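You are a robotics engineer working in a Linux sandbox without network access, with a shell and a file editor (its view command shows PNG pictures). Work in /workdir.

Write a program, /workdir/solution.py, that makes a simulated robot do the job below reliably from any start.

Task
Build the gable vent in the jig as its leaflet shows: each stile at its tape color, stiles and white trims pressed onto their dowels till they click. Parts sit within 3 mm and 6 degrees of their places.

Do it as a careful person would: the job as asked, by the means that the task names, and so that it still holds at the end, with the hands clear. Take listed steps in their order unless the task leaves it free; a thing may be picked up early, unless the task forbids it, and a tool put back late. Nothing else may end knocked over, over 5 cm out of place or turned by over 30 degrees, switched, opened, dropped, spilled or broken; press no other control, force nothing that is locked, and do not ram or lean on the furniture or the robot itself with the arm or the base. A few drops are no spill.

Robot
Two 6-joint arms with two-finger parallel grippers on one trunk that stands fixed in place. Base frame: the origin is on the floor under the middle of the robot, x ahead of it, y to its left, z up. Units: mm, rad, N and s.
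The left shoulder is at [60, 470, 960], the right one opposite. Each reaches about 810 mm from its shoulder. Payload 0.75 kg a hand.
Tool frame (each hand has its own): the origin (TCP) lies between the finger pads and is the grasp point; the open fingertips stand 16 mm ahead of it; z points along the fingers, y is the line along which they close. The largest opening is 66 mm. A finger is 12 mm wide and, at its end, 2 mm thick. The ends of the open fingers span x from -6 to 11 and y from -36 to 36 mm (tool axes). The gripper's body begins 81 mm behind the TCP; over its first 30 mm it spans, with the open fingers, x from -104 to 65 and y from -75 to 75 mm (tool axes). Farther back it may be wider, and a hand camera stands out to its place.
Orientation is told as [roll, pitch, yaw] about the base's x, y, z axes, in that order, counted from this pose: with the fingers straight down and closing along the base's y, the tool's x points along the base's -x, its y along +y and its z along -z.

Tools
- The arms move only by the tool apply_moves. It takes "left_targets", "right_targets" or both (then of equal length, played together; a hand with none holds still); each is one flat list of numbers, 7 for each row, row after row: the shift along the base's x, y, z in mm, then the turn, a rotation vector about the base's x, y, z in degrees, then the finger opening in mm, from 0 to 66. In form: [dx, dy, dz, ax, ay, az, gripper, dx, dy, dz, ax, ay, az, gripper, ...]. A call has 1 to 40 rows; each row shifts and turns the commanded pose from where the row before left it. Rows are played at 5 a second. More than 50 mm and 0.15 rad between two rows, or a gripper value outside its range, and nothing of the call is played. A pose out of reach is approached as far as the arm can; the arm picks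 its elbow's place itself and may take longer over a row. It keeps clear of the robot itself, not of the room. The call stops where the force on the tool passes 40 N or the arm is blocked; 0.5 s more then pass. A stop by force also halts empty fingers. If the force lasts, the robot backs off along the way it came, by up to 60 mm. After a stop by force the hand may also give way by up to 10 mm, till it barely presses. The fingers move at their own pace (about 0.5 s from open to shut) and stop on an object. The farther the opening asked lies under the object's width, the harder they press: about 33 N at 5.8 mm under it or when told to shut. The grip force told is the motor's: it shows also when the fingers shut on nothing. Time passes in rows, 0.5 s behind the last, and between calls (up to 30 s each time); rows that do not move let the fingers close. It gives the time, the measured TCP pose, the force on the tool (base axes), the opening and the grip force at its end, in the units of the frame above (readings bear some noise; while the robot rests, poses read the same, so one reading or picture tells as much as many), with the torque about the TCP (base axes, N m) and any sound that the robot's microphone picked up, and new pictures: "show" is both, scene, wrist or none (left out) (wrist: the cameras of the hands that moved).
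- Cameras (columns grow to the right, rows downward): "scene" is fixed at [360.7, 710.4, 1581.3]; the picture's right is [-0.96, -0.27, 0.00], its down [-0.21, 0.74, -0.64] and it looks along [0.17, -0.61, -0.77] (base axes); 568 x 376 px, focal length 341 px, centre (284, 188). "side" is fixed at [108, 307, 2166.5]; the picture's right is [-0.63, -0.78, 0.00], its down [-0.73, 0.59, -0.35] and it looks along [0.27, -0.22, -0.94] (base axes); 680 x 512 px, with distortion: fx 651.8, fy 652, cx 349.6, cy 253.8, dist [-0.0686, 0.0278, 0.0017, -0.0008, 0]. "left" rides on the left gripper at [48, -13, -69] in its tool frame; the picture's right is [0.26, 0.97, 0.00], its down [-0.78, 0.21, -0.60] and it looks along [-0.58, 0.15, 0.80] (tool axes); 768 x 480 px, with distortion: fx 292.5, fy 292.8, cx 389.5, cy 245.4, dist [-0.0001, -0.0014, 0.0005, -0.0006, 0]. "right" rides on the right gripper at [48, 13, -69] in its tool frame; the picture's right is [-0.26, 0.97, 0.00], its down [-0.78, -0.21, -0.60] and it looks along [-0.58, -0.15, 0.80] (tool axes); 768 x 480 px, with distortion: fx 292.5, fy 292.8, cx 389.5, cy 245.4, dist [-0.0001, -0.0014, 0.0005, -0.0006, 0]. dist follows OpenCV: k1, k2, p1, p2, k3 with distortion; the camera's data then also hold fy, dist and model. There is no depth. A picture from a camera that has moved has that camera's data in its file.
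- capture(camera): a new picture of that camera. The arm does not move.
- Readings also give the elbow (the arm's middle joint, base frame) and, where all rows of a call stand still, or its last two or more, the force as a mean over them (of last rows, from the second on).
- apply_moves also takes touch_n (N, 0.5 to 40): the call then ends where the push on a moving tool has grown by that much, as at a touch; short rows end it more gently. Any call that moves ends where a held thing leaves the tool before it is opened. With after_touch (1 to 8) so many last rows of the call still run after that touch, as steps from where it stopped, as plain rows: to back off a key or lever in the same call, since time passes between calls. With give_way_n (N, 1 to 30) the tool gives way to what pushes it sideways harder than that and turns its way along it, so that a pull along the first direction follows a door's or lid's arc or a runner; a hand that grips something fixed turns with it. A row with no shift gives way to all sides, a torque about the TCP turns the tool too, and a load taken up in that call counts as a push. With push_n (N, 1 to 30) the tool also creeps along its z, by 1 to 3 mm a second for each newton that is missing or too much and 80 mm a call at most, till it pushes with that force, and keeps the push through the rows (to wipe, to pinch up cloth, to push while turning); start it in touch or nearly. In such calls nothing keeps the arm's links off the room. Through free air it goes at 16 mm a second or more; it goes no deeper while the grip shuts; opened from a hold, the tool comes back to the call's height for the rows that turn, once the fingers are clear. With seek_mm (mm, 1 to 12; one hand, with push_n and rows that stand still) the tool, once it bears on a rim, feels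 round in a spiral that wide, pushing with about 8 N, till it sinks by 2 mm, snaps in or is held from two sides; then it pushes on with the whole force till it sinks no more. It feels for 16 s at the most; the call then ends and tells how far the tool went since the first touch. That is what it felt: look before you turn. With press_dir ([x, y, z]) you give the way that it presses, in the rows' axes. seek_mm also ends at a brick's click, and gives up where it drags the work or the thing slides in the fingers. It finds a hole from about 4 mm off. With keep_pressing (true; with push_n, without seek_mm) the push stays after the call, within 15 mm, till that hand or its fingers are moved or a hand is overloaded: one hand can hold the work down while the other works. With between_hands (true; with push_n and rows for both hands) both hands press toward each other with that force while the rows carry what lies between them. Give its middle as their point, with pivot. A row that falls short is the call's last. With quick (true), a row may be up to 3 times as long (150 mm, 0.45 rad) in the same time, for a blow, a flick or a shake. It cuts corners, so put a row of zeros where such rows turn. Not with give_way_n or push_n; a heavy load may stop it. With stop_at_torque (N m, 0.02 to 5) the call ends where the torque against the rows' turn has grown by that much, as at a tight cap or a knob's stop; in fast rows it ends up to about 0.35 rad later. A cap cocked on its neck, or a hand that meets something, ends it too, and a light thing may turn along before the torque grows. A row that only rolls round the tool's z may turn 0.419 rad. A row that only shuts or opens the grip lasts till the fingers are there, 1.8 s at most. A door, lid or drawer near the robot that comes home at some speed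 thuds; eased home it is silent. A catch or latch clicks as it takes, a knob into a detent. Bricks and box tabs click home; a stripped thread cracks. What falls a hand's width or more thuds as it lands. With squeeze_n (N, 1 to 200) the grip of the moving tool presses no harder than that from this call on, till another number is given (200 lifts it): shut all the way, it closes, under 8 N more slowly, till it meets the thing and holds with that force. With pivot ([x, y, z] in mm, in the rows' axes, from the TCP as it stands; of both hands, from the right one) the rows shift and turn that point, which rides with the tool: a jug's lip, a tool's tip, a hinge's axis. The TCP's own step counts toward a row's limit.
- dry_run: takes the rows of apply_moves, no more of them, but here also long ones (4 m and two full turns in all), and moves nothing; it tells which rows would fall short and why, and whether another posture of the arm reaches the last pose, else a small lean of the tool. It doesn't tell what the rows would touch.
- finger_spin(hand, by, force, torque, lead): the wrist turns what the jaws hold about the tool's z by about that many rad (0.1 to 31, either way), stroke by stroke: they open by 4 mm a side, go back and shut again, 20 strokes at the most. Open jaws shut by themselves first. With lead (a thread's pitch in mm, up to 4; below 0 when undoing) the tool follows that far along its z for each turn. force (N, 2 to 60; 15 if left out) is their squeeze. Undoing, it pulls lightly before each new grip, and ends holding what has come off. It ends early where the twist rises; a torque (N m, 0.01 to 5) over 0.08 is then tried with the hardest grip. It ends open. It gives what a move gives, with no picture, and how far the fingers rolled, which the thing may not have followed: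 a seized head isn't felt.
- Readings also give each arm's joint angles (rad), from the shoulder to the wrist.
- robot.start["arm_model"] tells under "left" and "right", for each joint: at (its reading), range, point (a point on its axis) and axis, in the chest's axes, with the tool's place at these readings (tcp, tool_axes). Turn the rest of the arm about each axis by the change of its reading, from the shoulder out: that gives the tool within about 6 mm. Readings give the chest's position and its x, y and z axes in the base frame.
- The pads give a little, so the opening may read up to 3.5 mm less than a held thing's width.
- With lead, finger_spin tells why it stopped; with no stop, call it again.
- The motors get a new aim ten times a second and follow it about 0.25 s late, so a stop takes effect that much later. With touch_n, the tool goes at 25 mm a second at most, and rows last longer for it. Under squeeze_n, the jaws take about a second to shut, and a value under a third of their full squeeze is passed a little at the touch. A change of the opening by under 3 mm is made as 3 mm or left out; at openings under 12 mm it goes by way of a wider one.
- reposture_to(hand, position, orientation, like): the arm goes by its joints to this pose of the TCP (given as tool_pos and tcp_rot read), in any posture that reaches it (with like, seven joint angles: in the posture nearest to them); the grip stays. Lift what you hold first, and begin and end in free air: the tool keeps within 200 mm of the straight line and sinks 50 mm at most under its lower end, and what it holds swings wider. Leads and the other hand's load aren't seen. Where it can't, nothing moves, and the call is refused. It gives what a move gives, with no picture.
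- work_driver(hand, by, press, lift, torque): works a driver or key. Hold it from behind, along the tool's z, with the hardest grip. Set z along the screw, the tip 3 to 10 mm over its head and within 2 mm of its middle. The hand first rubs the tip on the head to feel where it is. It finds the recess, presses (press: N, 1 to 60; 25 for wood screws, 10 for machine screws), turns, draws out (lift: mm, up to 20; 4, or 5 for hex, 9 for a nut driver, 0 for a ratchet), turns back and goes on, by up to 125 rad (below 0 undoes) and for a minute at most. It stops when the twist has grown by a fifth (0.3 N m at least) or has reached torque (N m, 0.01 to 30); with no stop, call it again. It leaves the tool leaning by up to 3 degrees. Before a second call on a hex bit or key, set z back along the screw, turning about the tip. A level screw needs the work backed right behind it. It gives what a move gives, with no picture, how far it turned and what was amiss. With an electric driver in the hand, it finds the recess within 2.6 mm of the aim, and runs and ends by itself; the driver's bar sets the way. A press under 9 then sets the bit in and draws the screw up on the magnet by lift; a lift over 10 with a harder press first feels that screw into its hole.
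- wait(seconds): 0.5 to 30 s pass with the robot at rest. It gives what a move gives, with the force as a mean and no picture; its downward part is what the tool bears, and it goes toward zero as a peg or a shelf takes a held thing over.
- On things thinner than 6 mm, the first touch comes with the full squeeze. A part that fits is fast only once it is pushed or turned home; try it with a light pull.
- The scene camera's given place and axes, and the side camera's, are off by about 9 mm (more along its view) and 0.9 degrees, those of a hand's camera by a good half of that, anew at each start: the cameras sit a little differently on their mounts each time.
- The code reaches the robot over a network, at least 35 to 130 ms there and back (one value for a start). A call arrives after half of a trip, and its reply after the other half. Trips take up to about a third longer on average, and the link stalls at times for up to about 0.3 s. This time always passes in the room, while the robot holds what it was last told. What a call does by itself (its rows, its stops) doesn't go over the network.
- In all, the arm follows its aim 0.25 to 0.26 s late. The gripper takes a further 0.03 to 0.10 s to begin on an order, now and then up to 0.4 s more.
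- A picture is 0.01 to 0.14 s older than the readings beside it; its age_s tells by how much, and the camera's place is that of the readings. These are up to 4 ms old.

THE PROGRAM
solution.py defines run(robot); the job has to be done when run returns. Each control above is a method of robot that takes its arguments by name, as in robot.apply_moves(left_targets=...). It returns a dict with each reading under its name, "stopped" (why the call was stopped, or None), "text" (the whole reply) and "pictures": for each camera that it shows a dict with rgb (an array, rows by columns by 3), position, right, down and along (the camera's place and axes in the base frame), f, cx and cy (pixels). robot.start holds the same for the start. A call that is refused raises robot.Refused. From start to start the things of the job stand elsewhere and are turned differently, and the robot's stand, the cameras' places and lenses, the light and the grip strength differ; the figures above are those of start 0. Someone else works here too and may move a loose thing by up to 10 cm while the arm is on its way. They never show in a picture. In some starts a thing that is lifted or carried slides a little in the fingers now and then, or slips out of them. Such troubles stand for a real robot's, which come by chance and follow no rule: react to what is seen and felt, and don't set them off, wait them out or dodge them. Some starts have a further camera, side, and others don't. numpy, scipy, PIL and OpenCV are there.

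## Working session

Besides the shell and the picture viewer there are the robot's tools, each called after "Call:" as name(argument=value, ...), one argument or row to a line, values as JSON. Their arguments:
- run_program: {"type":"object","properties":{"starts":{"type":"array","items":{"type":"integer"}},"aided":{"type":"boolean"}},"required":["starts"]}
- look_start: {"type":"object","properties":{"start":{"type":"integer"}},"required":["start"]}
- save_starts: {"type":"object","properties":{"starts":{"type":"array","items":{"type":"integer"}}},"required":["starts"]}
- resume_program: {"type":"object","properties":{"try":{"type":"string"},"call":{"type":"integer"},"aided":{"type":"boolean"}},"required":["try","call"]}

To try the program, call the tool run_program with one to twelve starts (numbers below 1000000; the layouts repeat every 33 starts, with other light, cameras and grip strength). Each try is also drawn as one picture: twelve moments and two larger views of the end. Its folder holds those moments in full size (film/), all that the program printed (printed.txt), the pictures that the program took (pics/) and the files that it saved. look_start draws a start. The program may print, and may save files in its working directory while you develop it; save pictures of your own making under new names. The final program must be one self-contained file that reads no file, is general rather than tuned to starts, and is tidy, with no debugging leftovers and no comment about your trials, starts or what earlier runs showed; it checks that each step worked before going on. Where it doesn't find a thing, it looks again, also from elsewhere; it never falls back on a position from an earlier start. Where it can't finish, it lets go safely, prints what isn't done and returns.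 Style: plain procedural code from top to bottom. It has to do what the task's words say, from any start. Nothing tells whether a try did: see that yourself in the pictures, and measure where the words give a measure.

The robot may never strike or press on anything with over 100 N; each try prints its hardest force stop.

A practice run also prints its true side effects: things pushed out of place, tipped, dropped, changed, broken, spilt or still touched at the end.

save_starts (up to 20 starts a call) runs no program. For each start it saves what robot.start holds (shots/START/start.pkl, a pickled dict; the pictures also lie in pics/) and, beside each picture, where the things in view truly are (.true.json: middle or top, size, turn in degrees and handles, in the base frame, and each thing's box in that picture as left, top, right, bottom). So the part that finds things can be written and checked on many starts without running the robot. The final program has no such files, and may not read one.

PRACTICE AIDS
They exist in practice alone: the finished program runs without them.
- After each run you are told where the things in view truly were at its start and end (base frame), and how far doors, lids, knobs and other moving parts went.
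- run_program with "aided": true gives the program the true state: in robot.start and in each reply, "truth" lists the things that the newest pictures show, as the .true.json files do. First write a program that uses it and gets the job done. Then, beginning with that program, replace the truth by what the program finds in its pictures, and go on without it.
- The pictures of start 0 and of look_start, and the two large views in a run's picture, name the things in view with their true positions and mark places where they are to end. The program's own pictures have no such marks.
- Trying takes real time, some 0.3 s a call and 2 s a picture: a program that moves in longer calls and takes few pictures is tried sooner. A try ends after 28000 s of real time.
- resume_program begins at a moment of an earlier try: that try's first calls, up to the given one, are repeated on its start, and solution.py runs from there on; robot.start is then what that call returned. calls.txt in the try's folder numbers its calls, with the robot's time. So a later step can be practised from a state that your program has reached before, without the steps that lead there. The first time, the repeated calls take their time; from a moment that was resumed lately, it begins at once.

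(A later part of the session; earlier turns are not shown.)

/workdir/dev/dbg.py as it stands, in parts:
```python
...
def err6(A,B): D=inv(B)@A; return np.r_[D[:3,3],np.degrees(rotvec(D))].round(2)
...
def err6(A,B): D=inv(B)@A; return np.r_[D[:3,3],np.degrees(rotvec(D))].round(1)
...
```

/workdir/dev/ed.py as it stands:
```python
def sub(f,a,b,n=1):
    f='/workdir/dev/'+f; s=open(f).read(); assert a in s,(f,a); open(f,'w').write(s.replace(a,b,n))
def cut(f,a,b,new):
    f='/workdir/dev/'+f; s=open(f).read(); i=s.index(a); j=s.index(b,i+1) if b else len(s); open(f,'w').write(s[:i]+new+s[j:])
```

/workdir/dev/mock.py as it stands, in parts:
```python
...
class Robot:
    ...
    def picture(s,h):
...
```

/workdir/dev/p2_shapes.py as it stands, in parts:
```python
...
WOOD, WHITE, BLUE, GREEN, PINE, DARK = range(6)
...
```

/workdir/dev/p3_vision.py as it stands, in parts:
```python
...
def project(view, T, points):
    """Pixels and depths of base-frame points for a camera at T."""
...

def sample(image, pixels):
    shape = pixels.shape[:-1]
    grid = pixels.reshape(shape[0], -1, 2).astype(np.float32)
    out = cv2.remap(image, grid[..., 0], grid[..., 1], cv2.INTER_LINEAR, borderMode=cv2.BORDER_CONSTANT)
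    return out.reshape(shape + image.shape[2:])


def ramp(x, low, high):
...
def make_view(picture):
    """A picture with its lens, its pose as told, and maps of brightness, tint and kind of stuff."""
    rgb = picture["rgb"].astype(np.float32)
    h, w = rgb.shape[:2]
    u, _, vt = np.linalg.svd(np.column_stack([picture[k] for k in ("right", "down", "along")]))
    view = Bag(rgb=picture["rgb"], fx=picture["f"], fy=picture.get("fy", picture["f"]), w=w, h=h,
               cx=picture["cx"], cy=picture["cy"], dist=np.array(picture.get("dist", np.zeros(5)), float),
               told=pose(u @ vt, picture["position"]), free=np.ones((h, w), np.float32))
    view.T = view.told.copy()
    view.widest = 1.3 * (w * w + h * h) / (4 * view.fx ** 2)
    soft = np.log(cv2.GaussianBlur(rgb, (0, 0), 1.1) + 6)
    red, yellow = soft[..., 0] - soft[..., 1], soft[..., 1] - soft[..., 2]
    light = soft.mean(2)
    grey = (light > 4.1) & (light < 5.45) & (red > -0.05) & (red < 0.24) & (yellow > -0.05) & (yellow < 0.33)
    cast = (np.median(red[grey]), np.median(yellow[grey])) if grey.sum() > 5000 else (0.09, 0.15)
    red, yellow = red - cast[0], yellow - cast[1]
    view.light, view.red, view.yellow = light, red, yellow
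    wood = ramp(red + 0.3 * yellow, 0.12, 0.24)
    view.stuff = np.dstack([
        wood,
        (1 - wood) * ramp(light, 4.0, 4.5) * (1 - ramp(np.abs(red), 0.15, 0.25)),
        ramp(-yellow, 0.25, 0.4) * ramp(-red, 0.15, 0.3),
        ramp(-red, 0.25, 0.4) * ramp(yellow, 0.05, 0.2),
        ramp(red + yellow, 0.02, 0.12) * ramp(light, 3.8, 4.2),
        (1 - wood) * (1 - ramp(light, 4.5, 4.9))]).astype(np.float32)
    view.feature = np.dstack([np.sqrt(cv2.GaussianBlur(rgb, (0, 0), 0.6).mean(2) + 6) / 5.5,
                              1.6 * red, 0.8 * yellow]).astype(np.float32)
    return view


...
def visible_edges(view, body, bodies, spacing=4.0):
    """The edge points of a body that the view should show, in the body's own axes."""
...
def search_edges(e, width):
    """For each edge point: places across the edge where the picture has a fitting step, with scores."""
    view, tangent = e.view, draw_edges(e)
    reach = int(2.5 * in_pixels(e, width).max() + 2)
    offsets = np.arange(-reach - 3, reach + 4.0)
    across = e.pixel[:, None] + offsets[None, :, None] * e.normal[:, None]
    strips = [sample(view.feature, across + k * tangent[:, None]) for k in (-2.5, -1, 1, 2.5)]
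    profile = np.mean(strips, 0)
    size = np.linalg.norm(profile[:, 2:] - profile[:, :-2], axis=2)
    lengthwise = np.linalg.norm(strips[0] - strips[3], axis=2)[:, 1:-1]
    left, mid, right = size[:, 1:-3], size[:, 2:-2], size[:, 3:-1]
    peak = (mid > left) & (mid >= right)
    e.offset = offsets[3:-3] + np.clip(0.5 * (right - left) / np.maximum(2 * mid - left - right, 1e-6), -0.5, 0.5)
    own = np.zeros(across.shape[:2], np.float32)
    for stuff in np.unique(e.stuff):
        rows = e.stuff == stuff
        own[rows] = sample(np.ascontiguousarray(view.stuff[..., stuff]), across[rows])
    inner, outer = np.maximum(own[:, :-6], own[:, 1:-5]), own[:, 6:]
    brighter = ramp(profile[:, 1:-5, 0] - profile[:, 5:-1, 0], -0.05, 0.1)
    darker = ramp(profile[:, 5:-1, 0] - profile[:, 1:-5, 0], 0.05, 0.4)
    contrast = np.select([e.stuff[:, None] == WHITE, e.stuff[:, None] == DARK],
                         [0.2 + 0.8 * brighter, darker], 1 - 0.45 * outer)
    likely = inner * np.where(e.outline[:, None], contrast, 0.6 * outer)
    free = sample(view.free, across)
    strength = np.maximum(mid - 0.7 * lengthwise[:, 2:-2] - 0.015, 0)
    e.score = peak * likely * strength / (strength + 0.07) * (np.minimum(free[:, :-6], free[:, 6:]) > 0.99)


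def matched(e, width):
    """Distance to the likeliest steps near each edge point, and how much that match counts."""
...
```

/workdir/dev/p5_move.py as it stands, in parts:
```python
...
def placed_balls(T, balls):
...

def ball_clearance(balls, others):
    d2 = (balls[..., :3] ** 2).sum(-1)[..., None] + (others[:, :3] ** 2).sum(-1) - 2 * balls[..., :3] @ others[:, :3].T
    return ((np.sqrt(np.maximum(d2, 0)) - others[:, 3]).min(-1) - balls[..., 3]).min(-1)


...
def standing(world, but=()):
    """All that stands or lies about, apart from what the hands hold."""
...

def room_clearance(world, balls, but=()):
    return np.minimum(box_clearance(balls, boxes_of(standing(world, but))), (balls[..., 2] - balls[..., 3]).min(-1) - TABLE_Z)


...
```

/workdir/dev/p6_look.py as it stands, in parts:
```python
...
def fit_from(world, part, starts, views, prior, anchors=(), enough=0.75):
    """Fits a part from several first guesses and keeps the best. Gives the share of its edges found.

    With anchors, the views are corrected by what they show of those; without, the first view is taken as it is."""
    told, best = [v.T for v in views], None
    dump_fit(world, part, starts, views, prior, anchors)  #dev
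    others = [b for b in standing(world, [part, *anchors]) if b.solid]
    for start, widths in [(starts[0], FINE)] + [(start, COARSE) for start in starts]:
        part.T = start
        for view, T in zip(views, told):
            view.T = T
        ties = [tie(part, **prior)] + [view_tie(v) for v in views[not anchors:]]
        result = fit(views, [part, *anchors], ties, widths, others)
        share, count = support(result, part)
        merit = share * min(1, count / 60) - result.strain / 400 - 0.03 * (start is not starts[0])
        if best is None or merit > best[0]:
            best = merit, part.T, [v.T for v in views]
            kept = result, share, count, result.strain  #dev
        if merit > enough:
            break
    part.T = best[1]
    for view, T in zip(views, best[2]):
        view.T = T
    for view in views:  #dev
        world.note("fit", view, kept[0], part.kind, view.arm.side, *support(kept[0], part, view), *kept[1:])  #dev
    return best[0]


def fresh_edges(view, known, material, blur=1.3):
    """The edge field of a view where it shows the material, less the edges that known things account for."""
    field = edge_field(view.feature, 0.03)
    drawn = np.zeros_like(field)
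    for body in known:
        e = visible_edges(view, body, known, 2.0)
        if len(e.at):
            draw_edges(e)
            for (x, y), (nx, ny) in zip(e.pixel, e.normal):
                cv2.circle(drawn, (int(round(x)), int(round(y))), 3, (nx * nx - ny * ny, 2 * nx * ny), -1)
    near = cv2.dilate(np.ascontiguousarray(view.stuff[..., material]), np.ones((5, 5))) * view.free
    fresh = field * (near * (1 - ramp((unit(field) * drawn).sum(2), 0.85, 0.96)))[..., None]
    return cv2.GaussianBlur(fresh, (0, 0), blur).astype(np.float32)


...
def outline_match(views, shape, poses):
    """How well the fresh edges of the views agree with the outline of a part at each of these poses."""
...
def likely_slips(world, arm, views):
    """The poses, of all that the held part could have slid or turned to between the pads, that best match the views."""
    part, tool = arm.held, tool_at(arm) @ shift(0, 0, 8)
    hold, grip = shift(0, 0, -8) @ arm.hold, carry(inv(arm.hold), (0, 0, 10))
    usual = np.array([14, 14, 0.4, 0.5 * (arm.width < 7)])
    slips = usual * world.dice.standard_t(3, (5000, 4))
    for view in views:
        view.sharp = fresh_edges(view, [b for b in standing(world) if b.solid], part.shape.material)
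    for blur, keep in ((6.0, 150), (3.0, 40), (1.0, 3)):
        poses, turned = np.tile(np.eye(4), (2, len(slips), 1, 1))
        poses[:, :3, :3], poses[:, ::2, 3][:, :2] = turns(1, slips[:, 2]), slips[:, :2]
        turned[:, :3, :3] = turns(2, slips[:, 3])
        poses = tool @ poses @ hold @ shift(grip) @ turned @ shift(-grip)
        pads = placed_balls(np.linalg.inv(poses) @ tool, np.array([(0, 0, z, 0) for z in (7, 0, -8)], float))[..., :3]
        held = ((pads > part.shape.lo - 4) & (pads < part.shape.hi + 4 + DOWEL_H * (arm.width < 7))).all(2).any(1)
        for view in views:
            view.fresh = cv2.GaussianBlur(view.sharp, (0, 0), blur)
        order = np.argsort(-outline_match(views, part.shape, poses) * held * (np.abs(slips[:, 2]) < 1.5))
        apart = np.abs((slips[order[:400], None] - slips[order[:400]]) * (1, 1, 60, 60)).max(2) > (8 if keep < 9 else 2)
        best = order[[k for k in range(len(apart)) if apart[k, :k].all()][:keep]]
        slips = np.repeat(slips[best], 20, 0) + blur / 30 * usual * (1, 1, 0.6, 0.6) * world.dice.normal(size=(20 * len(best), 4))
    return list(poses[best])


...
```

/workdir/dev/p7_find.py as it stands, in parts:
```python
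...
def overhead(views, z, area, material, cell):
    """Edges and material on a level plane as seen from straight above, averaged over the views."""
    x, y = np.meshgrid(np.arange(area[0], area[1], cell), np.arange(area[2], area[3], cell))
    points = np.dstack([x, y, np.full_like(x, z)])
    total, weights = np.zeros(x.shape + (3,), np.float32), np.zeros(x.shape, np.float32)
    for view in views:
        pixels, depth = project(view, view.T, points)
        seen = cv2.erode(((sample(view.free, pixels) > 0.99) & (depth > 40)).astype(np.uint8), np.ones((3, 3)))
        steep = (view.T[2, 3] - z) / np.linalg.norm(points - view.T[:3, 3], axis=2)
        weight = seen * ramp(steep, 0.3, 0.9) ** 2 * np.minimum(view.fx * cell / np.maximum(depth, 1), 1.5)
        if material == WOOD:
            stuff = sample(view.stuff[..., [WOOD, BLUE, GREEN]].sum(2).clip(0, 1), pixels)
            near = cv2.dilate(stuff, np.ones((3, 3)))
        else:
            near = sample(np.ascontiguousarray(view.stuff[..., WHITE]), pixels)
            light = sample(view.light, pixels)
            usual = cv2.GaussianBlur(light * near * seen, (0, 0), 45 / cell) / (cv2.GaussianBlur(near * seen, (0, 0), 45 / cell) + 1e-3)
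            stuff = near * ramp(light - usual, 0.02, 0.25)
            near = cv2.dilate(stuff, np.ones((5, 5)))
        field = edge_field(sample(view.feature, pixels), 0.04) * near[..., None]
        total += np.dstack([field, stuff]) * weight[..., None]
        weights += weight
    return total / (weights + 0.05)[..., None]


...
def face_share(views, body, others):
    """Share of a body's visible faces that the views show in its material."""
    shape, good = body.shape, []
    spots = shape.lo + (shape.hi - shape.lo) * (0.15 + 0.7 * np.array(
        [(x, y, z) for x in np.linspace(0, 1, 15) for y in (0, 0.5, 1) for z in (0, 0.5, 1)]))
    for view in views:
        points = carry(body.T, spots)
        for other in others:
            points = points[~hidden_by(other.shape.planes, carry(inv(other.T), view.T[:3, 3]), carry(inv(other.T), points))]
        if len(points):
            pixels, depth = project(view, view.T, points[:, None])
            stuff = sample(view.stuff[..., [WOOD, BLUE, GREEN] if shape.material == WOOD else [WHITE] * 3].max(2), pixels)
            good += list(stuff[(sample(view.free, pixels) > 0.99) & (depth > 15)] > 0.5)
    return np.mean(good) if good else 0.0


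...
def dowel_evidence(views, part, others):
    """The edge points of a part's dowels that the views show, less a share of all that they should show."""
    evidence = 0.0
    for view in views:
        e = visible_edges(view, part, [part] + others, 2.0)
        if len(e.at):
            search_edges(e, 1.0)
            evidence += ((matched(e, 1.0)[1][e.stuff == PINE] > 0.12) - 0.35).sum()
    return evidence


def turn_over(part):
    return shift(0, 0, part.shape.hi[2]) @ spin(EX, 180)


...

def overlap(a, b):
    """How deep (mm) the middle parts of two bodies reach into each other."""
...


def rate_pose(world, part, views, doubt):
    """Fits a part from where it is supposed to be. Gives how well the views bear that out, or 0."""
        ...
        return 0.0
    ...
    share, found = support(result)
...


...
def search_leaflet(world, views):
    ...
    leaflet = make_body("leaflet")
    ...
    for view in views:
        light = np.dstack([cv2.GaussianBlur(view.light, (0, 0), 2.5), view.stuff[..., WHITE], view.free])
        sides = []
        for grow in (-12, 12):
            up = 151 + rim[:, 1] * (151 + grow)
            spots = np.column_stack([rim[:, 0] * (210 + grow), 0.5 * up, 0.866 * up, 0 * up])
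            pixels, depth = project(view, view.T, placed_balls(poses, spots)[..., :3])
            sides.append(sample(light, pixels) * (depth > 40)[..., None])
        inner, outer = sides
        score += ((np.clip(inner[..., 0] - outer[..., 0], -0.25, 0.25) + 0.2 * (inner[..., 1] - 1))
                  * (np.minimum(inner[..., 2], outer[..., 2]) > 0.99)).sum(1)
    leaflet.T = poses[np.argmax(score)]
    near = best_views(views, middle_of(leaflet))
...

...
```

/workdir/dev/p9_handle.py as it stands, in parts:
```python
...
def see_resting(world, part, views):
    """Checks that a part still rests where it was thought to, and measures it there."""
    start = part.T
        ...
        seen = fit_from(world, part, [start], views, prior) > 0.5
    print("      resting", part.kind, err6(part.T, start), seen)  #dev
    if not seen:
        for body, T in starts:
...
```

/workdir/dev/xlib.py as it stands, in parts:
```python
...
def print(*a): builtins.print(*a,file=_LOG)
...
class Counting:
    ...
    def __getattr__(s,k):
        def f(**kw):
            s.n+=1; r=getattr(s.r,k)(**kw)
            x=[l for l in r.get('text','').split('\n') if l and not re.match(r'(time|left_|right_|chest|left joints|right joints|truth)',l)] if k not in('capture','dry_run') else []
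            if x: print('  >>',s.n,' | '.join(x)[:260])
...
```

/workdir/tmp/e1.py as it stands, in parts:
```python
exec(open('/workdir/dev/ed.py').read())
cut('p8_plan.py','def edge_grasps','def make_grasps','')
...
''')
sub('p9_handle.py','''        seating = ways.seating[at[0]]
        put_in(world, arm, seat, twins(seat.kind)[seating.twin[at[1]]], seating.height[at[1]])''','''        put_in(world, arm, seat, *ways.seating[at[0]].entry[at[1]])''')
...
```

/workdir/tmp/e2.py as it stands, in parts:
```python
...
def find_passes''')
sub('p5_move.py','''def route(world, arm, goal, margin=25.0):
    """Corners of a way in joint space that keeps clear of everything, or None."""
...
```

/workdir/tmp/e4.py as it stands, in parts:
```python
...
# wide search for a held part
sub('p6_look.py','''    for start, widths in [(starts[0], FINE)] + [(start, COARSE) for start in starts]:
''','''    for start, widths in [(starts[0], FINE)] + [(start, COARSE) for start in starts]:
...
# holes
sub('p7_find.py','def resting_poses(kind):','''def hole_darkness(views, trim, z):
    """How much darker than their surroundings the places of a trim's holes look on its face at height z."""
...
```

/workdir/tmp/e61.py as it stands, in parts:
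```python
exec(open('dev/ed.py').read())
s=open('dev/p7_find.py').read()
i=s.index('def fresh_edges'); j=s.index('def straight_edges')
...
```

```bash
cd /workdir && python3 - <<'EOF'
exec(open('dev/ed.py').read())
sub('p3_vision.py','''def sample(image, pixels):
''','''def sample(image, pixels):
    """An image's values at these pixels; an image of bytes is read as 0 to 1."""
''')
sub('p3_vision.py','''    return out.reshape(shape + image.shape[2:])
''','''    return out.reshape(shape + image.shape[2:]) / np.float32(255 if image.dtype == np.uint8 else 1)
''')
sub('p3_vision.py','''    view = Bag(rgb=picture["rgb"], fx=picture["f"],''','''    view = Bag(fx=picture["f"],''')
sub('p3_vision.py','''    view.T = view.told.copy()
''','''    view.T = view.told.copy()
    view.rgb = picture["rgb"]  #dev
''')
sub('p3_vision.py','view.light, view.red, view.yellow = light, red, yellow','view.light = light')
sub('p3_vision.py','view.stuff = np.dstack([','view.stuff = np.uint8(255.4 * np.array([')
sub('p3_vision.py','''(1 - ramp(light, 4.5, 4.9))]).astype(np.float32)''','''(1 - ramp(light, 4.5, 4.9))]))''')
sub('p3_vision.py','sample(np.ascontiguousarray(view.stuff[..., stuff]), across[rows])','sample(view.stuff[stuff], across[rows])')
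sub('p6_look.py','cv2.dilate(np.ascontiguousarray(view.stuff[..., material]), np.ones((5, 5))) * view.free','cv2.dilate(view.stuff[material], np.ones((5, 5))) * view.free / 255')
sub('p7_find.py','sample(view.stuff[..., [WOOD, BLUE, GREEN]].sum(2).clip(0, 1), pixels)','sum(sample(view.stuff[k], pixels) for k in (WOOD, BLUE, GREEN)).clip(0, 1)')
sub('p7_find.py','sample(np.ascontiguousarray(view.stuff[..., WHITE]), pixels)','sample(view.stuff[WHITE], pixels)')
sub('p7_find.py','sample(view.stuff[..., [WOOD, BLUE, GREEN] if shape.material == WOOD else [WHITE] * 3].max(2), pixels)','sample(view.stuff[[WOOD, BLUE, GREEN] if shape.material == WOOD else [WHITE]].max(0), pixels)')
sub('p7_find.py','view.stuff[..., WHITE], view.free])','view.stuff[WHITE] / np.float32(255), view.free])')
sub('p7_find.py','''        sides = []
        for grow in (-12, 12):
            up = 151 + rim[:, 1] * (151 + grow)
            spots = np.column_stack([rim[:, 0] * (210 + grow), 0.5 * up, 0.866 * up, 0 * up])
            pixels, depth = project(view, view.T, placed_balls(poses, spots)[..., :3])
            sides.append(sample(light, pixels) * (depth > 40)[..., None])
        inner, outer = sides
        score += ((np.clip(inner[..., 0] - outer[..., 0], -0.25, 0.25) + 0.2 * (inner[..., 1] - 1))
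                  * (np.minimum(inner[..., 2], outer[..., 2]) > 0.99)).sum(1)
''','''        for rows in np.array_split(np.arange(len(poses)), 8):
            sides = []
            for grow in (-12, 12):
                up = 151 + rim[:, 1] * (151 + grow)
                spots = np.column_stack([rim[:, 0] * (210 + grow), 0.5 * up, 0.866 * up, 0 * up])
                pixels, depth = project(view, view.T, placed_balls(poses[rows], spots)[..., :3])
                sides.append(sample(light, pixels) * (depth > 40)[..., None])
            inner, outer = sides
            score[rows] += ((np.clip(inner[..., 0] - outer[..., 0], -0.25, 0.25) + 0.2 * (inner[..., 1] - 1))
                            * (np.minimum(inner[..., 2], outer[..., 2]) > 0.99)).sum(1)
''')
EOF
python3 tmp/t63.py | head -6; OMP_NUM_THREADS=1 python3 tmp/t61.py runs/027_start20/s131.pkl runs/030_start102/s171.pkl; sed -n '/MARK seat8/,/MARK seat10/p' runs/031_start137/log.txt | grep -v " fit \| search \|slip guess" | cut -c1-250 | head -50
```

```text
14 views: kept 157 peak 182 MB 0.4s
leaflet: kept 0 peak 24 MB 0.9s
rack: kept 0 peak 69 MB 4.6s
loose: kept 0 peak 74 MB 2.2s
tumbled: kept 41 peak 65 MB 4.8s
view_points: kept 0 peak 41 MB 0.0s
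027_start20/s131.pkl long trim 4 T1.19/0.51 T1.18/0.48 T1.11/0.50 T1.11/0.49 T1.06/0.40 F1.03/0.33
030_start102/s171.pkl end board 4 T1.19/0.36 T1.17/0.36 T1.16/0.35 T1.13/0.35 T1.10/0.34 T1.07/0.34 T1.04/0.33
MARK seat8 566
  plan long trim left w40x-60a40 18.5 pick up 566
      resting long trim [ 1.9  0.6 -0.9  0.3  0.6  0.3] True
      resting long trim [ 0.4  2.4 -0.4  0.3  0.1  0.1] True
      holes -0.0527606 0.1
  >> 577 stops so far: 1, the hardest at 42 N | stopped in row 1 (left hand): the force on the tool passed its limit at 42 N (the readings are from after the stop); the commanded pose is now the measured one
long trim: stopped in row 1 (left hand): the force on the tool passed its limit at 42 N (the readings are from after the stop); the commanded pose is now the measured one
SETBACK 577 202 [([535.0, 390.0, 749.0], 180, [740.0, 758.0]), ([611.0, 509.0, 749.0], 17, [740.0, 758.0])]
  >> 579 stops so far: 1, the hardest at 42 N
  >> 580 stops so far: 1, the hardest at 42 N
  >> 581 stops so far: 1, the hardest at 42 N
  >> 582 stops so far: 1, the hardest at 42 N
  >> 583 stops so far: 1, the hardest at 42 N
  >> 585 stops so far: 1, the hardest at 42 N
  >> 587 stops so far: 1, the hardest at 42 N
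  >> 589 stops so far: 1, the hardest at 42 N
      guess 1.69 [615.98 501.21 757.16] [0.96 0.29 0.  ] [ 0.  0. -1.]
      guess 1.39 [621.38 503.32 759.83] [0.95 0.3  0.05] [ 0.04  0.01 -1.  ]
      guess 1.19 [618.88 501.63 752.73] [-0.96 -0.29  0.01] [0.01 0.   1.  ]
      guess 0.86 [614.25 496.97 742.54] [0.96 0.29 0.03] [-0.03 -0.01  1.  ]
   again long trim True [615.41 501.21 749.04] 16.94471709720393
  plan long trim left w40x-60a40 20.6 pick up 591
  >> 592 stops so far: 1, the hardest at 42 N
  >> 593 stops so far: 1, the hardest at 42 N
      resting long trim [-1.1 -0.8 -3.5 -2.8 -2.   0.5] True
  >> 595 stops so far: 1, the hardest at 42 N
  >> 596 stops so far: 1, the hardest at 42 N
  >> 597 stops so far: 1, the hardest at 42 N
      resting long trim [ 0.6 -0.   1.4 -2.   1.9 -0.4] True
      holes -0.010379791 0.1
  >> 599 stops so far: 1, the hardest at 42 N
  >> 600 stops so far: 1, the hardest at 42 N
  >> 601 stops so far: 1, the hardest at 42 N
  >> 602 stops so far: 1, the hardest at 42 N
  >> 603 stops so far: 1, the hardest at 42 N
      closed left 39.8 of 40.0 squeeze 33.0
  >> 604 stops so far: 1, the hardest at 42 N
  plan long trim left w40x-60a40 19.1 put in 604
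      entry 0.0 24.0 5.0
  >> 605 stops so far: 1, the hardest at 42 N
  >> 606 stops so far: 1, the hardest at 42 N
  >> 607 stops so far: 1, the hardest at 42 N
  >> 608 stops so far: 1, the hardest at 42 N
  >> 609 stops so far: 1, the hardest at 42 N
  >> 611 stops so far: 1, the hardest at 42 N
      hold change [ 2.  -0.4  3.2  2.7  0.3 -0.1]
  >> 613 stops so far: 1, the hardest at 42 N
  >> 614 stops so far: 1, the hardest at 42 N
  >> 615 stops so far: 1, the hardest at 42 N
  >> 616 stops so far: 1, the hardest at 42 N
```

```bash
cd /workdir && sed -i "s/(time|left_|right_|chest|left joints|right joints|truth)/(time|left_|right_|chest|left joints|right joints|truth|stops so far)/" dev/xlib.py && F='grep -v " fit \| search \|slip guess\|stops so far: [0-9], the hardest at [0-9]* N$\|guess \|press "'; sed -n '/MARK seat9/,/MARK seat10/p' runs/031_start137/log.txt | eval $F | cut -c1-170 | head -24; echo ======; sed -n '/MARK seat8/,/MARK seat9/p' runs/031_start139/log.txt | grep -v " search \|guess [0-9]\|press " | cut -c1-200 | head -44
```

```text
MARK seat9 649
  plan long trim left w40x20a150 9.4 pick up 649
      resting long trim [-0.9 -1.3  0.3  2.3  0.8  0.5] True
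      resting long trim [-0.2  1.  -0.2  0.1 -0.3 -0.4] True
      holes 0.1 -0.006957054
long trim: the long trim lies the other way up
SETBACK 656 225 [([662.0, 31.0, 805.0], 90, [796.0, 814.0]), ([610.0, 509.0, 749.0], 17, [740.0, 758.0])]
  plan long trim left w40x-0a30 3.3 pick up 657
      resting long trim [-3.5 -1.1 -2.7 -1.9 -2.6  1.1] True
      resting long trim [ 1.6 -0.3  2.6 -4.3  2.5 -1.2] True
      holes -0.004855633 0.1
      closed left 39.8 of 40.0 squeeze 32.7
  plan long trim left w40x-0a30 2.9 put in 672
      entry 0.0 0.0 1.0
      hold change [ 1.8  0.1  0.6  3.3 -0.2  0.2]
      hold change [-0.  -0.3  0.5  0.3  0.2 -0. ]
      seen at [ 0.1 -0.2 15.   0.1 -0.6 14.3]
      felt [-0.3 -0.7  6.6 -0.3 -1.1  6.8] [ 1.2 -0.1  0.9]
      hold change [ 0.1 -0.5  0.4 -0.   0.3  0.2]
      seen at [-0.2 -1.5  7.6 -0.2 -1.3  6.7]
  >> 697 the left tool went since the first touch: [-0.7, 0.2, -1.9] | heard: snap | stops so far: 1, the hardest at 42 N | stopped in row 2 (left hand): it sank and bear
      hold change [ 0.1  0.6  1.2 -0.   0.4  0.7]
      seen at [-0.  -1.4  2.5 -0.  -0.8  1.4]
      seated at [ 0.3 -0.2  1.3  0.3 -0.2  1.2] [-0.5  0.  -0. ]
======
MARK seat8 540
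  plan long trim left w40x-0a30 2.9 pick up 540
   198 fit long trim left 0.99 283 0.99 283 0.11
      resting long trim [ 0.2 -0.4 -0.6 -0.1 -0.1  0. ] True
   199 fit long trim left 1.0 242 0.99 527 0.94
   200 fit long trim left 0.99 285 0.99 527 0.94
      resting long trim [-1.1  0.6  0.6 -0.2  0.1 -0. ] True
      holes -0.037605286 0.1
      closed left 39.4 of 40.0 squeeze 32.9
  plan long trim left w40x-0a30 2.9 put in 548
      entry 0.0 0.0 1.0
      slip guess [-1.6  0.   0.1 -0.   0.2  0. ]
   201 fit long trim left 0.88 89 0.75 323 4.03
   202 fit long trim right 0.7 234 0.75 323 4.03
      hold change [-0.5 -1.4  0.5 -0.3  0.1 -0.1]
      slip guess [-3.  -0.   0.4  0.  -0.7 -0. ]
   203 fit long trim left 0.88 91 0.77 337 6.74
   204 fit long trim right 0.73 246 0.77 337 6.74
      hold change [ 0.4 -0.1 -0.3  1.2 -0.   0.3]
      seen at [ 0.  -1.  16.   0.  -0.4 15.6]
      felt [0.3 0.1 7.3 0.3 0.1 8.2] [-1.   0.4  1.1]
      slip guess [18.5 -0.   2.2  0.   0.2 -0. ]
   205 fit long trim left 0.92 94 0.81 348 3.41
   206 fit long trim right 0.77 254 0.81 348 3.41
      hold change [ 0.3  0.9  0.4 -0.8  0.1 -0. ]
      seen at [0.6 1.  7.9 0.6 1.  8.5]
  >> 571 the left tool went since the first touch: [-1.0, 0.6, -6.1] | stopped in row 2 (left hand): it sank and bears again, or is held from two sides; the commanded pose is now the measured one
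      slip guess [-1.9  0.   0.6  0.   1.3 -0. ]
   207 fit long trim left 0.87 88 0.8 339 3.4
   208 fit long trim right 0.77 251 0.8 339 3.4
      hold change [-0.2  0.6  0.5  0.3  2.1  0.2]
      seen at [0.9 1.  2.5 0.9 0.8 1.8]
      push at 0 cost 0.7 lean 22
  >> 581 heard: snap
   209 fit long trim left 0.97 312 0.96 669 5.09
   210 fit long trim right 0.96 357 0.96 669 5.09
      seated at [ 1.2  0.3  1.5  1.2  0.3 -0.5] [ 0.4  0.6 -0. ]
MARK seat9 591
```

```bash
cd /workdir && sed -n '/MARK seat9/,/MARK seat12/p' runs/031_start139/log.txt | grep -v " search \|guess [0-9]\|press \|resting.*True\|holes\|closed" | cut -c1-190 | awk '/ fit /{f=f" "$1":"$(NF-4)"/"$(NF-3);next}{print $0 (f?"  |"f:""); f=""}' | head -90
```

```text
MARK seat9 591
  plan long trim left w40x0a-20 3.0 pick up 591
  plan long trim left w40x0a-20 3.0 put in 601  | 211:0.99/232 212:0.63/84 213:0.99/231
      entry 1.0 0.0 1.0
      slip guess [50.   0.  -0.3  0.  23.8  0. ]
      hold change [ 3.4 -0.7  0.4  0.4 -0.1 -0.3]  | 214:0.66/66 215:0.38/80
      slip guess [48.5  0.2 -0.9 -0.   1.2 -0. ]
long trim: the long trim is not seen in the hand  | 216:0.57/59 217:0.23/47
SETBACK 610 217 [([513.0, 29.0, 805.0], 90, [796.0, 814.0]), ([349.0, 122.0, 821.0], -90, [809.0, 832.0])]
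  plan long trim left w40x-0a20 8.0 put in 612
      entry 0.0 0.0 1.0
      slip guess [37.   0.2  3.  -0.1 23.8 -0.2]
      hold change [ 2.7  0.4  0.6  0.2 -0.6 -0.2]  | 218:0.65/65 219:0.37/79
      slip guess [28.1  0.2 -0.5  0.  -0.4  0. ]
long trim: the long trim is not seen in the hand  | 220:0.51/53 221:0.27/55
SETBACK 623 221 [([513.0, 29.0, 805.0], 90, [796.0, 814.0]), ([347.0, 126.0, 819.0], -90, [808.0, 829.0])]
  plan long trim left w40x-0a20 9.3 set down 625
      slip guess [-44.1  -0.4  -5.9  -0.    1.2  -0. ]
      hold change [-63.9   0.4   0.3  -0.6   0.2   0. ]  | 222:0.78/69 223:0.95/111
  plan long trim left w40x0a-30 2.9 pick up 641
  plan long trim left w40x0a-30 2.9 put in 649  | 224:0.52/221 225:0.83/199 226:0.51/218
      entry 1.0 0.0 1.0
      slip guess [24.6  0.  -3.7  0.   4.4  0. ]
      hold change [24.6 -1.  -2.7 -0.6  4.3  0. ]  | 227:0.84/82 228:0.95/260
      slip guess [ 0.1  0.  -2.1 -0.  -0.8 -0. ]
      hold change [-0.1  0.3  0.9  0.2  0.   0. ]  | 229:0.76/74 230:0.95/231
      seen at [ 0.2  0.5 17.   0.2 -0.  16.9]
      felt [ 0.5 -0.3  4.4  0.5  0.5  4.5] [-0.3  0.3  0.1]
      slip guess [-0.1  0.  -2.8 -0.  -0.2 -0. ]
      hold change [ 0.3  0.1  0.2 -0.   0.1 -0. ]  | 231:0.83/80 232:0.81/172
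      seen at [ 0.8 -0.2  4.8  0.8  0.5  4.5]
      push at 0 cost 0.2 lean 5
  >> 684 heard: snap
      seated at [ 0.1 -0.3  1.8  0.1  0.1  0.3] [0.2 0.5 0.1]  | 233:0.93/261 234:0.99/283
      push at -65.0 cost 0.1 lean 3
      seated at [0.2 0.  0.1 0.2 0.5 0.2] [ 0.2 -0.   0.1]  | 235:0.96/326 236:0.96/279
MARK seat10 704
  plan short trim right w40x-0a30 2.9 pick up 704
  plan short trim right w40x-0a30 2.9 put in 715  | 237:0.95/197 238:0.98/159 239:0.94/187
      entry 0.0 0.0 1.0
      slip guess [-3.6  0.   1.9 -0.   1.4 -0. ]
      hold change [-2.2  0.1  2.2  1.3  0.9  0.1]  | 240:0.9/85 241:0.62/79
      slip guess [-0.2 -0.  -1.5 -0.  -0.4  0. ]
      hold change [-0.1 -0.5 -0.5  0.2 -0.5  0.2]  | 242:0.91/86 243:0.67/87
      seen at [-1.  -1.2 13.9 -1.  -0.9 14.1]
      felt [-0.4 -0.9  3.5 -0.4 -1.2  3.1] [ 0.6 -1.6  1. ]
      slip guess [ 0.3 -0.  -0.2  0.   0.1 -0. ]
      hold change [51.4  0.1  0.9 -0.4 -0.4 -0.2]  | 244:0.8/53 245:0.8/57
      seen at [51.1 -0.8  3.8 51.1 -1.3  4.1]
  >> 739 the right tool went since the first touch: [-3.3, -0.8, -0.2]
      slip guess [-56.4   0.1  -0.9   0.    0.8  -0. ]
      hold change [ 0.3 -0.3 -0.7 -0.2  0.7  0.1]  | 246:0.82/53 247:0.8/57
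      seen at [48.9 -0.8  1.8 48.9 -1.4  2.4]
short trim: the right hand does not get to its place
SETBACK 754 247 [([417.0, -107.0, 830.0], -4, [811.0, 848.0]), ([615.0, -391.0, 749.0], -1, [740.0, 758.0])]
  plan short trim right w40x-36a30 10.7 pass 756
      slip guess [-32.3   0.3  11.5  -0.3 -54.7   0.9]
      hold change [-34.    0.8   8.7  -0.1 -53.8   0.9]  | 248:0.37/37 249:0.99/70
short trim: out of reach
SETBACK 769 249 [([389.0, -88.0, 858.0], 65, [798.0, 918.0]), ([615.0, -391.0, 749.0], -1, [740.0, 758.0])]
  plan short trim right w40x0a-20 8.0 put in 771
      entry 1.0 0.0 1.0
      slip guess [ 3.9  0.  -1.2 -0.  -0.1 -0. ]
      hold change [ 6.3 -2.6 -5.4 -0.1  1.1 -0.9]  | 250:0.91/70 251:0.67/87
short trim: the short trim has shifted in the hand
SETBACK 780 251 [([435.0, -90.0, 839.0], 179, [830.0, 849.0]), ([615.0, -391.0, 749.0], -1, [740.0, 758.0])]
  plan short trim right w40x-0a20 8.1 set down 782
      slip guess [-11.5  -0.2   0.1   0.   -0.4  -0. ]
      hold change [-5.4  2.9  4.9  0.6 -1.4  0.9]  | 252:0.96/69 253:0.71/10
  plan short trim right w40x-0a-40 2.8 pick up 791
  plan short trim right w40x-0a-40 2.8 put in 800  | 254:0.97/147 255:0.98/159 256:0.98/148
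      entry 1.0 0.0 1.0
  >> 801 stopped in row 19 (right hand): the held thing left the tool; the commanded pose is now the measured one
short trim: the short trim has slipped out of the right hand
SETBACK 801 256 [([447.0, -341.0, 749.0], 1, [740.0, 758.0]), ([615.0, -391.0, 749.0], -1, [740.0, 758.0])]
   again short trim True [ 449.88 -338.81  748.96] 0.9486430448726241
  plan short trim right w40x-0a20 3.0 pick up 815
  plan short trim right w40x-0a20 3.0 put in 825  | 267:0.9/142 268:1.0/110 269:0.91/143
      entry 0.0 0.0 1.0
  >> 826 stopped in row 6 (right hand): the held thing left the tool; the commanded pose is now the measured one
short trim: the short trim has slipped out of the right hand
SETBACK 826 269 [([447.0, -341.0, 749.0], 1, [740.0, 758.0]), ([607.0, -401.0, 749.0], 2, [740.0, 758.0])]
   again short trim True [ 609.96 -398.73  749.93] 2.293674566308971
  plan short trim right w40x0a-20 3.0 pick up 840
  plan short trim right w40x0a-20 3.0 put in 849  | 280:0.71/159 281:0.99/159 282:0.71/158
      entry 1.0 0.0 1.0
      slip guess [ 0.6 -0.  -0.3  0.   0.6  0. ]
      hold change [ 2.1  0.6 -3.5  1.5  1.3  0. ]  | 283:0.69/59 284:0.68/78
      slip guess [-1.2  0.1  4.  -0.  -3.9  0.1]
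      hold change [ 0.5 -0.8 -0.3  0.  -3.1  0.1]  | 285:0.71/60 286:0.79/85
```

```bash
cd /workdir && python3 - <<'EOF'
import glob,re
import numpy as np
R=[]
for f in sorted(glob.glob('runs/0[23]*/log.txt')):
    if int(f[5:8])<24: continue
    L=[l for l in open(f).read().split('\n') if '>>' not in l]
    for i,l in enumerate(L):
        if 'resting' in l and ' fit ' in L[i-1] and ' fit ' in L[i-2]:
            a=L[i-2].split(); b=L[i-1].split()
            nxt=' | '.join(x.strip()[:46] for x in L[i+1:i+4] if 'holes' not in x)[:90]
            R.append((float(a[-5]),int(a[-4]),float(b[-5]),f[5:-8],a[0],' '.join(a[2:-6]),l.split()[-1],nxt))
R.sort(); print(len(R),np.percentile([r[0] for r in R],[5,10,25,50]))
for r in R[:16]: print(*r)
R=[]
for f in sorted(glob.glob('runs/0[23]*/log.txt')):
    if int(f[5:8])<24: continue
    L=[l for l in open(f).read().split('\n') if '>>' not in l]
    for i,l in enumerate(L):
        if 'resting' in l and ' rack ' in L[i-1]:
            m=re.findall(r'\[([^\]]*)\]',L[i-1])[1].split()
            nxt=' | '.join(x.strip()[:46] for x in L[i+1:i+3])[:80]
            R.append((float(m[0]),f[5:-8],L[i-1].split()[0],'resting' in L[i-2],l.split()[-1],nxt))
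R.sort(); print(len(R),np.percentile([r[0] for r in R],[5,10,25,50]))
for r in R[:8]: print(*r)
EOF
```

```text
188 [0.74 0.76 0.83 0.93]
0.0 0 0.64 024_start13 238 short trim False short trim: the short trim is no longer where  | SETBACK 758 239 [([530.0, -89.0, 805.0], 
0.16 34 0.98 031_start137 201 long trim True long trim: stopped in row 1 (left hand): the f | SETBACK 577 202 [([535.0, 390.0, 749.0], 
0.63 84 0.99 031_start139 212 long trim True closed left 39.4 of 40.0 squeeze 33.1 | plan long trim left w40x0a-20 3.0 put in 601
0.65 199 0.8 024_start13 71 green stile True closed left 4.6 of 6.0 squeeze 33.3 | plan green stile left w6x-80a0 10.3 seat 69 | 73 fit
0.68 181 0.83 026_start26 74 green stile True closed left 4.7 of 6.0 squeeze 33.1 | plan green stile left w6x-80a0 13.2 seat 72 | entry 
0.7 154 0.95 030_start100 273 slat True 275 search slat [ 454.13 -151.98  744.92] -0.1 | 276 search slat [ 414.11 -151.78  744.73]
0.71 225 0.84 025_start5 69 green stile True closed left 4.9 of 6.0 squeeze 33.1 | plan green stile left w6x-81a17 17.5 seat 66 | entry
0.73 196 0.79 030_start102 123 blue stile True closed left 21.4 of 22.0 squeeze 32.6 | plan blue stile left w22x2a20 0.2 put in 150 | ent
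0.73 280 0.71 029_start71 71 green stile True closed left 4.8 of 6.0 squeeze 32.7 | plan green stile left w6x-80a0 17.9 put in 69 | entr
0.74 198 0.86 031_start139 86 blue stile True closed left 21.4 of 22.0 squeeze 33.0 | plan blue stile left w22x2a20 0.2 put in 118 | ent
0.74 199 0.74 029_start91 73 green stile True closed left 4.7 of 6.0 squeeze 33.2 | green stile: the green stile has slipped out o | SET
0.74 275 0.82 025_start25 75 green stile True closed left 4.6 of 6.0 squeeze 33.0 | plan green stile left w6x-80a0 10.7 seat 72 | entry 
0.75 110 0.8 030_start110 203 end board True closed left 10.8 of 12.0 squeeze 32.5 | plan end board left w12x-2a-20 0.2 put in 455 | en
0.75 186 0.83 024_start16 81 blue stile True closed left 21.4 of 22.0 squeeze 28.7 | plan blue stile left w22x2a20 0.2 seat 120 | 83 fi
0.75 204 0.8 031_start144 84 blue stile True closed left 21.5 of 22.0 squeeze 32.9 | plan blue stile left w22x2a20 0.2 put in 123 | ent
0.75 261 0.77 031_start162 71 green stile True closed left 4.7 of 6.0 squeeze 33.5 | plan green stile left w6x-80a0 12.8 put in 66 | entr
293 [0.87 0.88 0.91 0.93]
0.0 030_start100 284 False False slat: the slat is no longer where it was | SETBACK 610 284 [([432.0, -22.0, 772.
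0.59 030_start102 191 False True 192 rack [ 524.12 -233.78  740.74] -93.38 [0.8 | resting end board [ 1.   0.8  2
0.71 030_start102 286 False True 287 rack [ 524.97 -235.37  739.06] -93.31 [0.7 | resting slat [ 1.5 -0.4  0.4 -0
0.75 030_start102 287 True True closed right 6.7 of 8.0 squeeze 33.3 | plan slat right w8x-40a-30 4.2 pass 539
0.84 024_start2 263 False True 264 rack [ 444.8  -236.35  740.15] -93.72 [0.8 | resting slat [ 2.5 -2.2 -0.  -0
0.84 028_start80 125 False True 126 rack [ 481.78 -381.47  739.06] -83.14 [0.8 | resting slat [ 1.1  0.6 -1.3  0
0.85 029_start91 142 True True closed right 4.3 of 6.0 squeeze 33.3 | plan end board right w6x37a-40 8.5 pass 2
0.85 030_start102 271 False True 272 rack [ 525.78 -234.89  739.62] -93.56 [0.9 | resting slat [-0.6  0.1 -0.6  0
```

```bash
cd /workdir && python3 - <<'EOF'
exec(open('dev/ed.py').read())
s=open('dev/p3_vision.py').read().rstrip('\n')+'''


def edges_found(view, body, others):
    """Whether the view shows each edge point that it should show of a body, and the points' stuff."""
    e = visible_edges(view, body, [body] + others, 2.0)
    if not len(e.at):
        return np.zeros(1, bool), np.full(1, WOOD)
    search_edges(e, 1.0)
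    return matched(e, 1.0)[1] > 0.12, e.stuff
'''
open('dev/p3_vision.py','w').write(s)
cut('p7_find.py','    evidence = 0.0\n','\n\ndef turn_over','''    return sum((found[stuff == PINE] - 0.35).sum() for found, stuff in (edges_found(view, part, others) for view in views))
''')
sub('p5_move.py','''def room_clearance(''','''def solids(world, but=()):
    return [b for b in standing(world, but) if b.solid]


def room_clearance(''')
import re
for f in ('p6_look.py','p7_find.py','p9_handle.py'):
    s=open('dev/'+f).read()
    s,n=re.subn(r'\[b for b in standing\((world(?:, (?:[^()]|\([^()]*\))*?)?)\) if b\.solid\]',r'solids(\1)',s); print(f,n)
    open('dev/'+f,'w').write(s)
sub('p9_handle.py','''    """Checks that a part still rests where it was thought to, and measures it there."""''','''    """Checks that a part still rests where it was thought to, and measures it there. The newest view comes first."""''')
sub('p9_handle.py','''    print("      resting", part.kind, err6(part.T, start), seen)  #dev
    if not seen:''','''    shares = [edges_found(view, part, solids(world, [part]))[0].mean() for view in views]
    print("      resting", part.kind, err6(part.T, start), np.array(shares), seen)  #dev
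    if not seen or shares[0] < max(0.5, 0.7 * max(shares)):''')
sub('p6_look.py','''    slips = usual * world.dice.standard_t(3, (5000, 4))
''','''    slips = usual * world.dice.standard_t(3, (6000, 4))
    slips[:1000] = 0.15 * slips[:1000] + np.linspace(-1, 1, 1000)[:, None] * part.shape.hi[0] * np.r_[hold[0, 0], hold[2, 0], 0, 0]
    farthest = np.inf if part.way_out is None else 15.0
''')
sub('p6_look.py','''        order = np.argsort(-outline_match(views, part.shape, poses) * held * (np.abs(slips[:, 2]) < 1.5))
''','''        held &= (np.abs(slips[:, 2]) < 1.5) & (np.hypot(slips[:, 0], slips[:, 1]) < farthest)
        order = np.argsort(-outline_match(views, part.shape, poses) * held)
''')
sub('p6_look.py','''        for view in views:
            view.fresh = cv2.GaussianBlur(view.sharp, (0, 0), blur)
        held &= (np.abs(slips[:, 2]) < 1.5) & (np.hypot(slips[:, 0], slips[:, 1]) < farthest)
''','''        held &= (np.abs(slips[:, 2]) < 1.5) & (np.hypot(slips[:, 0], slips[:, 1]) < farthest)
        for view in views:
            view.fresh = cv2.GaussianBlur(view.sharp, (0, 0), blur)
''')
sub('p6_look.py','''        merit = share * min(1, count / 60) - result.strain / 400 - 0.03 * (start is not starts[0])
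''','''        buried = any(overlap(part, anchor) > 12 for anchor in anchors)
        merit = share * min(1, count / 60) - result.strain / 400 - 0.03 * (start is not starts[0]) - 0.5 * buried
''')
s=open('dev/p7_find.py').read(); i=s.index('def overlap'); j=s.index('def rate_pose'); fn=s[i:j]; open('dev/p7_find.py','w').write(s[:i]+s[j:])
sub('p5_move.py','def ball_clearance',fn+'def ball_clearance')
EOF
F='grep -v " fit \| search \|slip guess\|stops so far: [0-9], the hardest at [0-9]* N$\|guess \|resting.*True\|closed\|holes"'; sed -n '/MARK seat6/,/MARK seat7/p' runs/031_start164/log.txt | eval $F | cut -c1-170 | tail -n 20; echo ====; grep -B42 "does not go in" runs/031_start162/log.txt | eval $F | cut -c1-150; echo ====; grep -B52 "does not go in" runs/031_start164/log.txt | eval $F | cut -c1-150
```

```text
p6_look.py 3
p7_find.py 5
p9_handle.py 0
      felt [-0.9 -1.  40.4 -1.  -1.8 39.7] [-9.1  6.3  4. ]
      hold change [ 2.6 -0.3  0.5  0.2 -6.9 -0.5]
      seen at [ 2.  -0.9 34.7  1.3 -2.6 46.4]
  >> 560 heard: pop | stops so far: 2, the hardest at 40 N | stopped in row 20 (left hand): the arm was blocked (hand on something outside); the commanded pose is now the
slat: stopped in row 20 (left hand): the arm was blocked (hand on something outside); the commanded pose is now the measured one
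SETBACK 560 198 [([532.0, -54.0, 777.0], 1, [752.0, 802.0]), ([533.0, -14.0, 778.0], 1, [752.0, 804.0]), ([532.0, 25.0, 778.0], 2, [752.0, 804.0]), ([528.0, 112.0, 809.0]
slat: the slat is not seen in its seat
SETBACK 565 200 [([531.0, -53.0, 772.0], 1, [751.0, 793.0]), ([532.0, -14.0, 772.0], 1, [751.0, 793.0]), ([531.0, 26.0, 772.0], 1, [751.0, 793.0]), ([527.0, 111.0, 807.0]
   again slat True [529.21 121.31 805.62] -151.60241970629784
  plan slat left w8x0a180 0.3 pick up 578
  plan slat left w8x0a180 0.3 put in 588
      entry 2.0 0.0 2.0
      hold change [ 0.2  1.3  1.2  0.2 -0.6 -0.5]
      hold change [-0.4 -1.   0.6 -0.2  0.2  0.3]
      seen at [ 2.1 -1.6 67.7  1.6 -1.  78.2]
      felt [-1.2  0.4 37.7 -1.2  0.6 37.4] [-3.5  2.4  0.6]
      hold change [ 0.3 -1.1  0.3  0.4  0.2 -0. ]
      seen at [-0.9 -0.7 38.1 -0.9 -0.6 37.5]
      seated at [-0.4 -0.1 -1.6 -0.4  0.1 -1. ] [-0.9 -0.4  0.1]
MARK seat7 610
====
      hold change [-0.2  0.   0.2 -0.2 -0.2 -0.3]
      seen at [-1.8  0.9 77.3 -2.4  0.6 66.7]
      felt [ 2.6 -3.8 46.9  2.6 -3.7 46.9] [-23.1  19.7  14.1]
      hold change [-2.   0.1  2.1  0.8  0.5  0.5]
      seen at [ 0.6 -4.2 49.5  0.6 -3.1 48.6]
      hold change [ 0.5  0.  -0.6 -0.7 -0.2 -0.4]
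      seen at [-1.2 -0.3 76.4 -1.7 -0.7 65.8]
      felt [ 5.3 -7.7 47.9  5.3 -8.4 49.5] [-5.1  5.9  5.3]
      hold change [-0.1 -0.2 -0.2 -0.3 -0.1 -0.1]
      seen at [ 5.2 -7.8 47.7  5.2 -8.7 49.4]
      hold change [-0.2  0.7 -0.5 -0.  -0.2 -0.3]
      seen at [-1.5  0.8 77.6 -2.   0.3 67.3]
      felt [ 3.  -5.  47.3  3.  -5.8 47.5] [-23.2  20.4  14.7]
      hold change [-1.5 -0.4  2.2  1.   0.2  0.7]
      seen at [ 1.5 -6.  49.6  1.5 -5.5 49.5]
      hold change [ 0.4  0.4 -0.3 -0.7 -0.5 -0.3]
      seen at [-0.3  0.2 75.9 -0.7 -0.2 66.4]
      felt [ 2.2 -5.  48.8  2.2 -5.1 48.9] [-24.1  20.3  14. ]
      hold change [-0.8 -0.6  0.7  0.6  0.1  0.4]
      seen at [ 1.5 -5.9 49.6  1.5 -5.4 49.6]
slat: the slat does not go in
====
      hold change [ 0.3  0.4  0.3 -0.   0.1 -0. ]
      seen at [-0.5 -1.7 14.2 -0.5 -2.6 13.3]
      felt [ 1.5  0.9  9.6  1.5  0.8 10.3] [-9.3  7.7  4.5]
      hold change [-0.4 -0.4 -0.4 -0.2  0.4  0.1]
      seen at [ 1.1  0.4 10.   1.1  0.5  9.1]
      hold change [ 0.2  0.2  0.5  0.1  0.2 -0.1]
      seen at [-0.6 -0.2 16.3 -0.6 -0.4 14.7]
      felt [ 0.8  1.1 10.   0.8  1.2 11.2] [-1.1 -0.6  0.9]
      hold change [-0.2 -0.  -0.2  0.1  0.4  0. ]
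      seen at [ 0.6  1.  10.5  0.6  1.2 10.4]
long trim: the long trim does not go in
```

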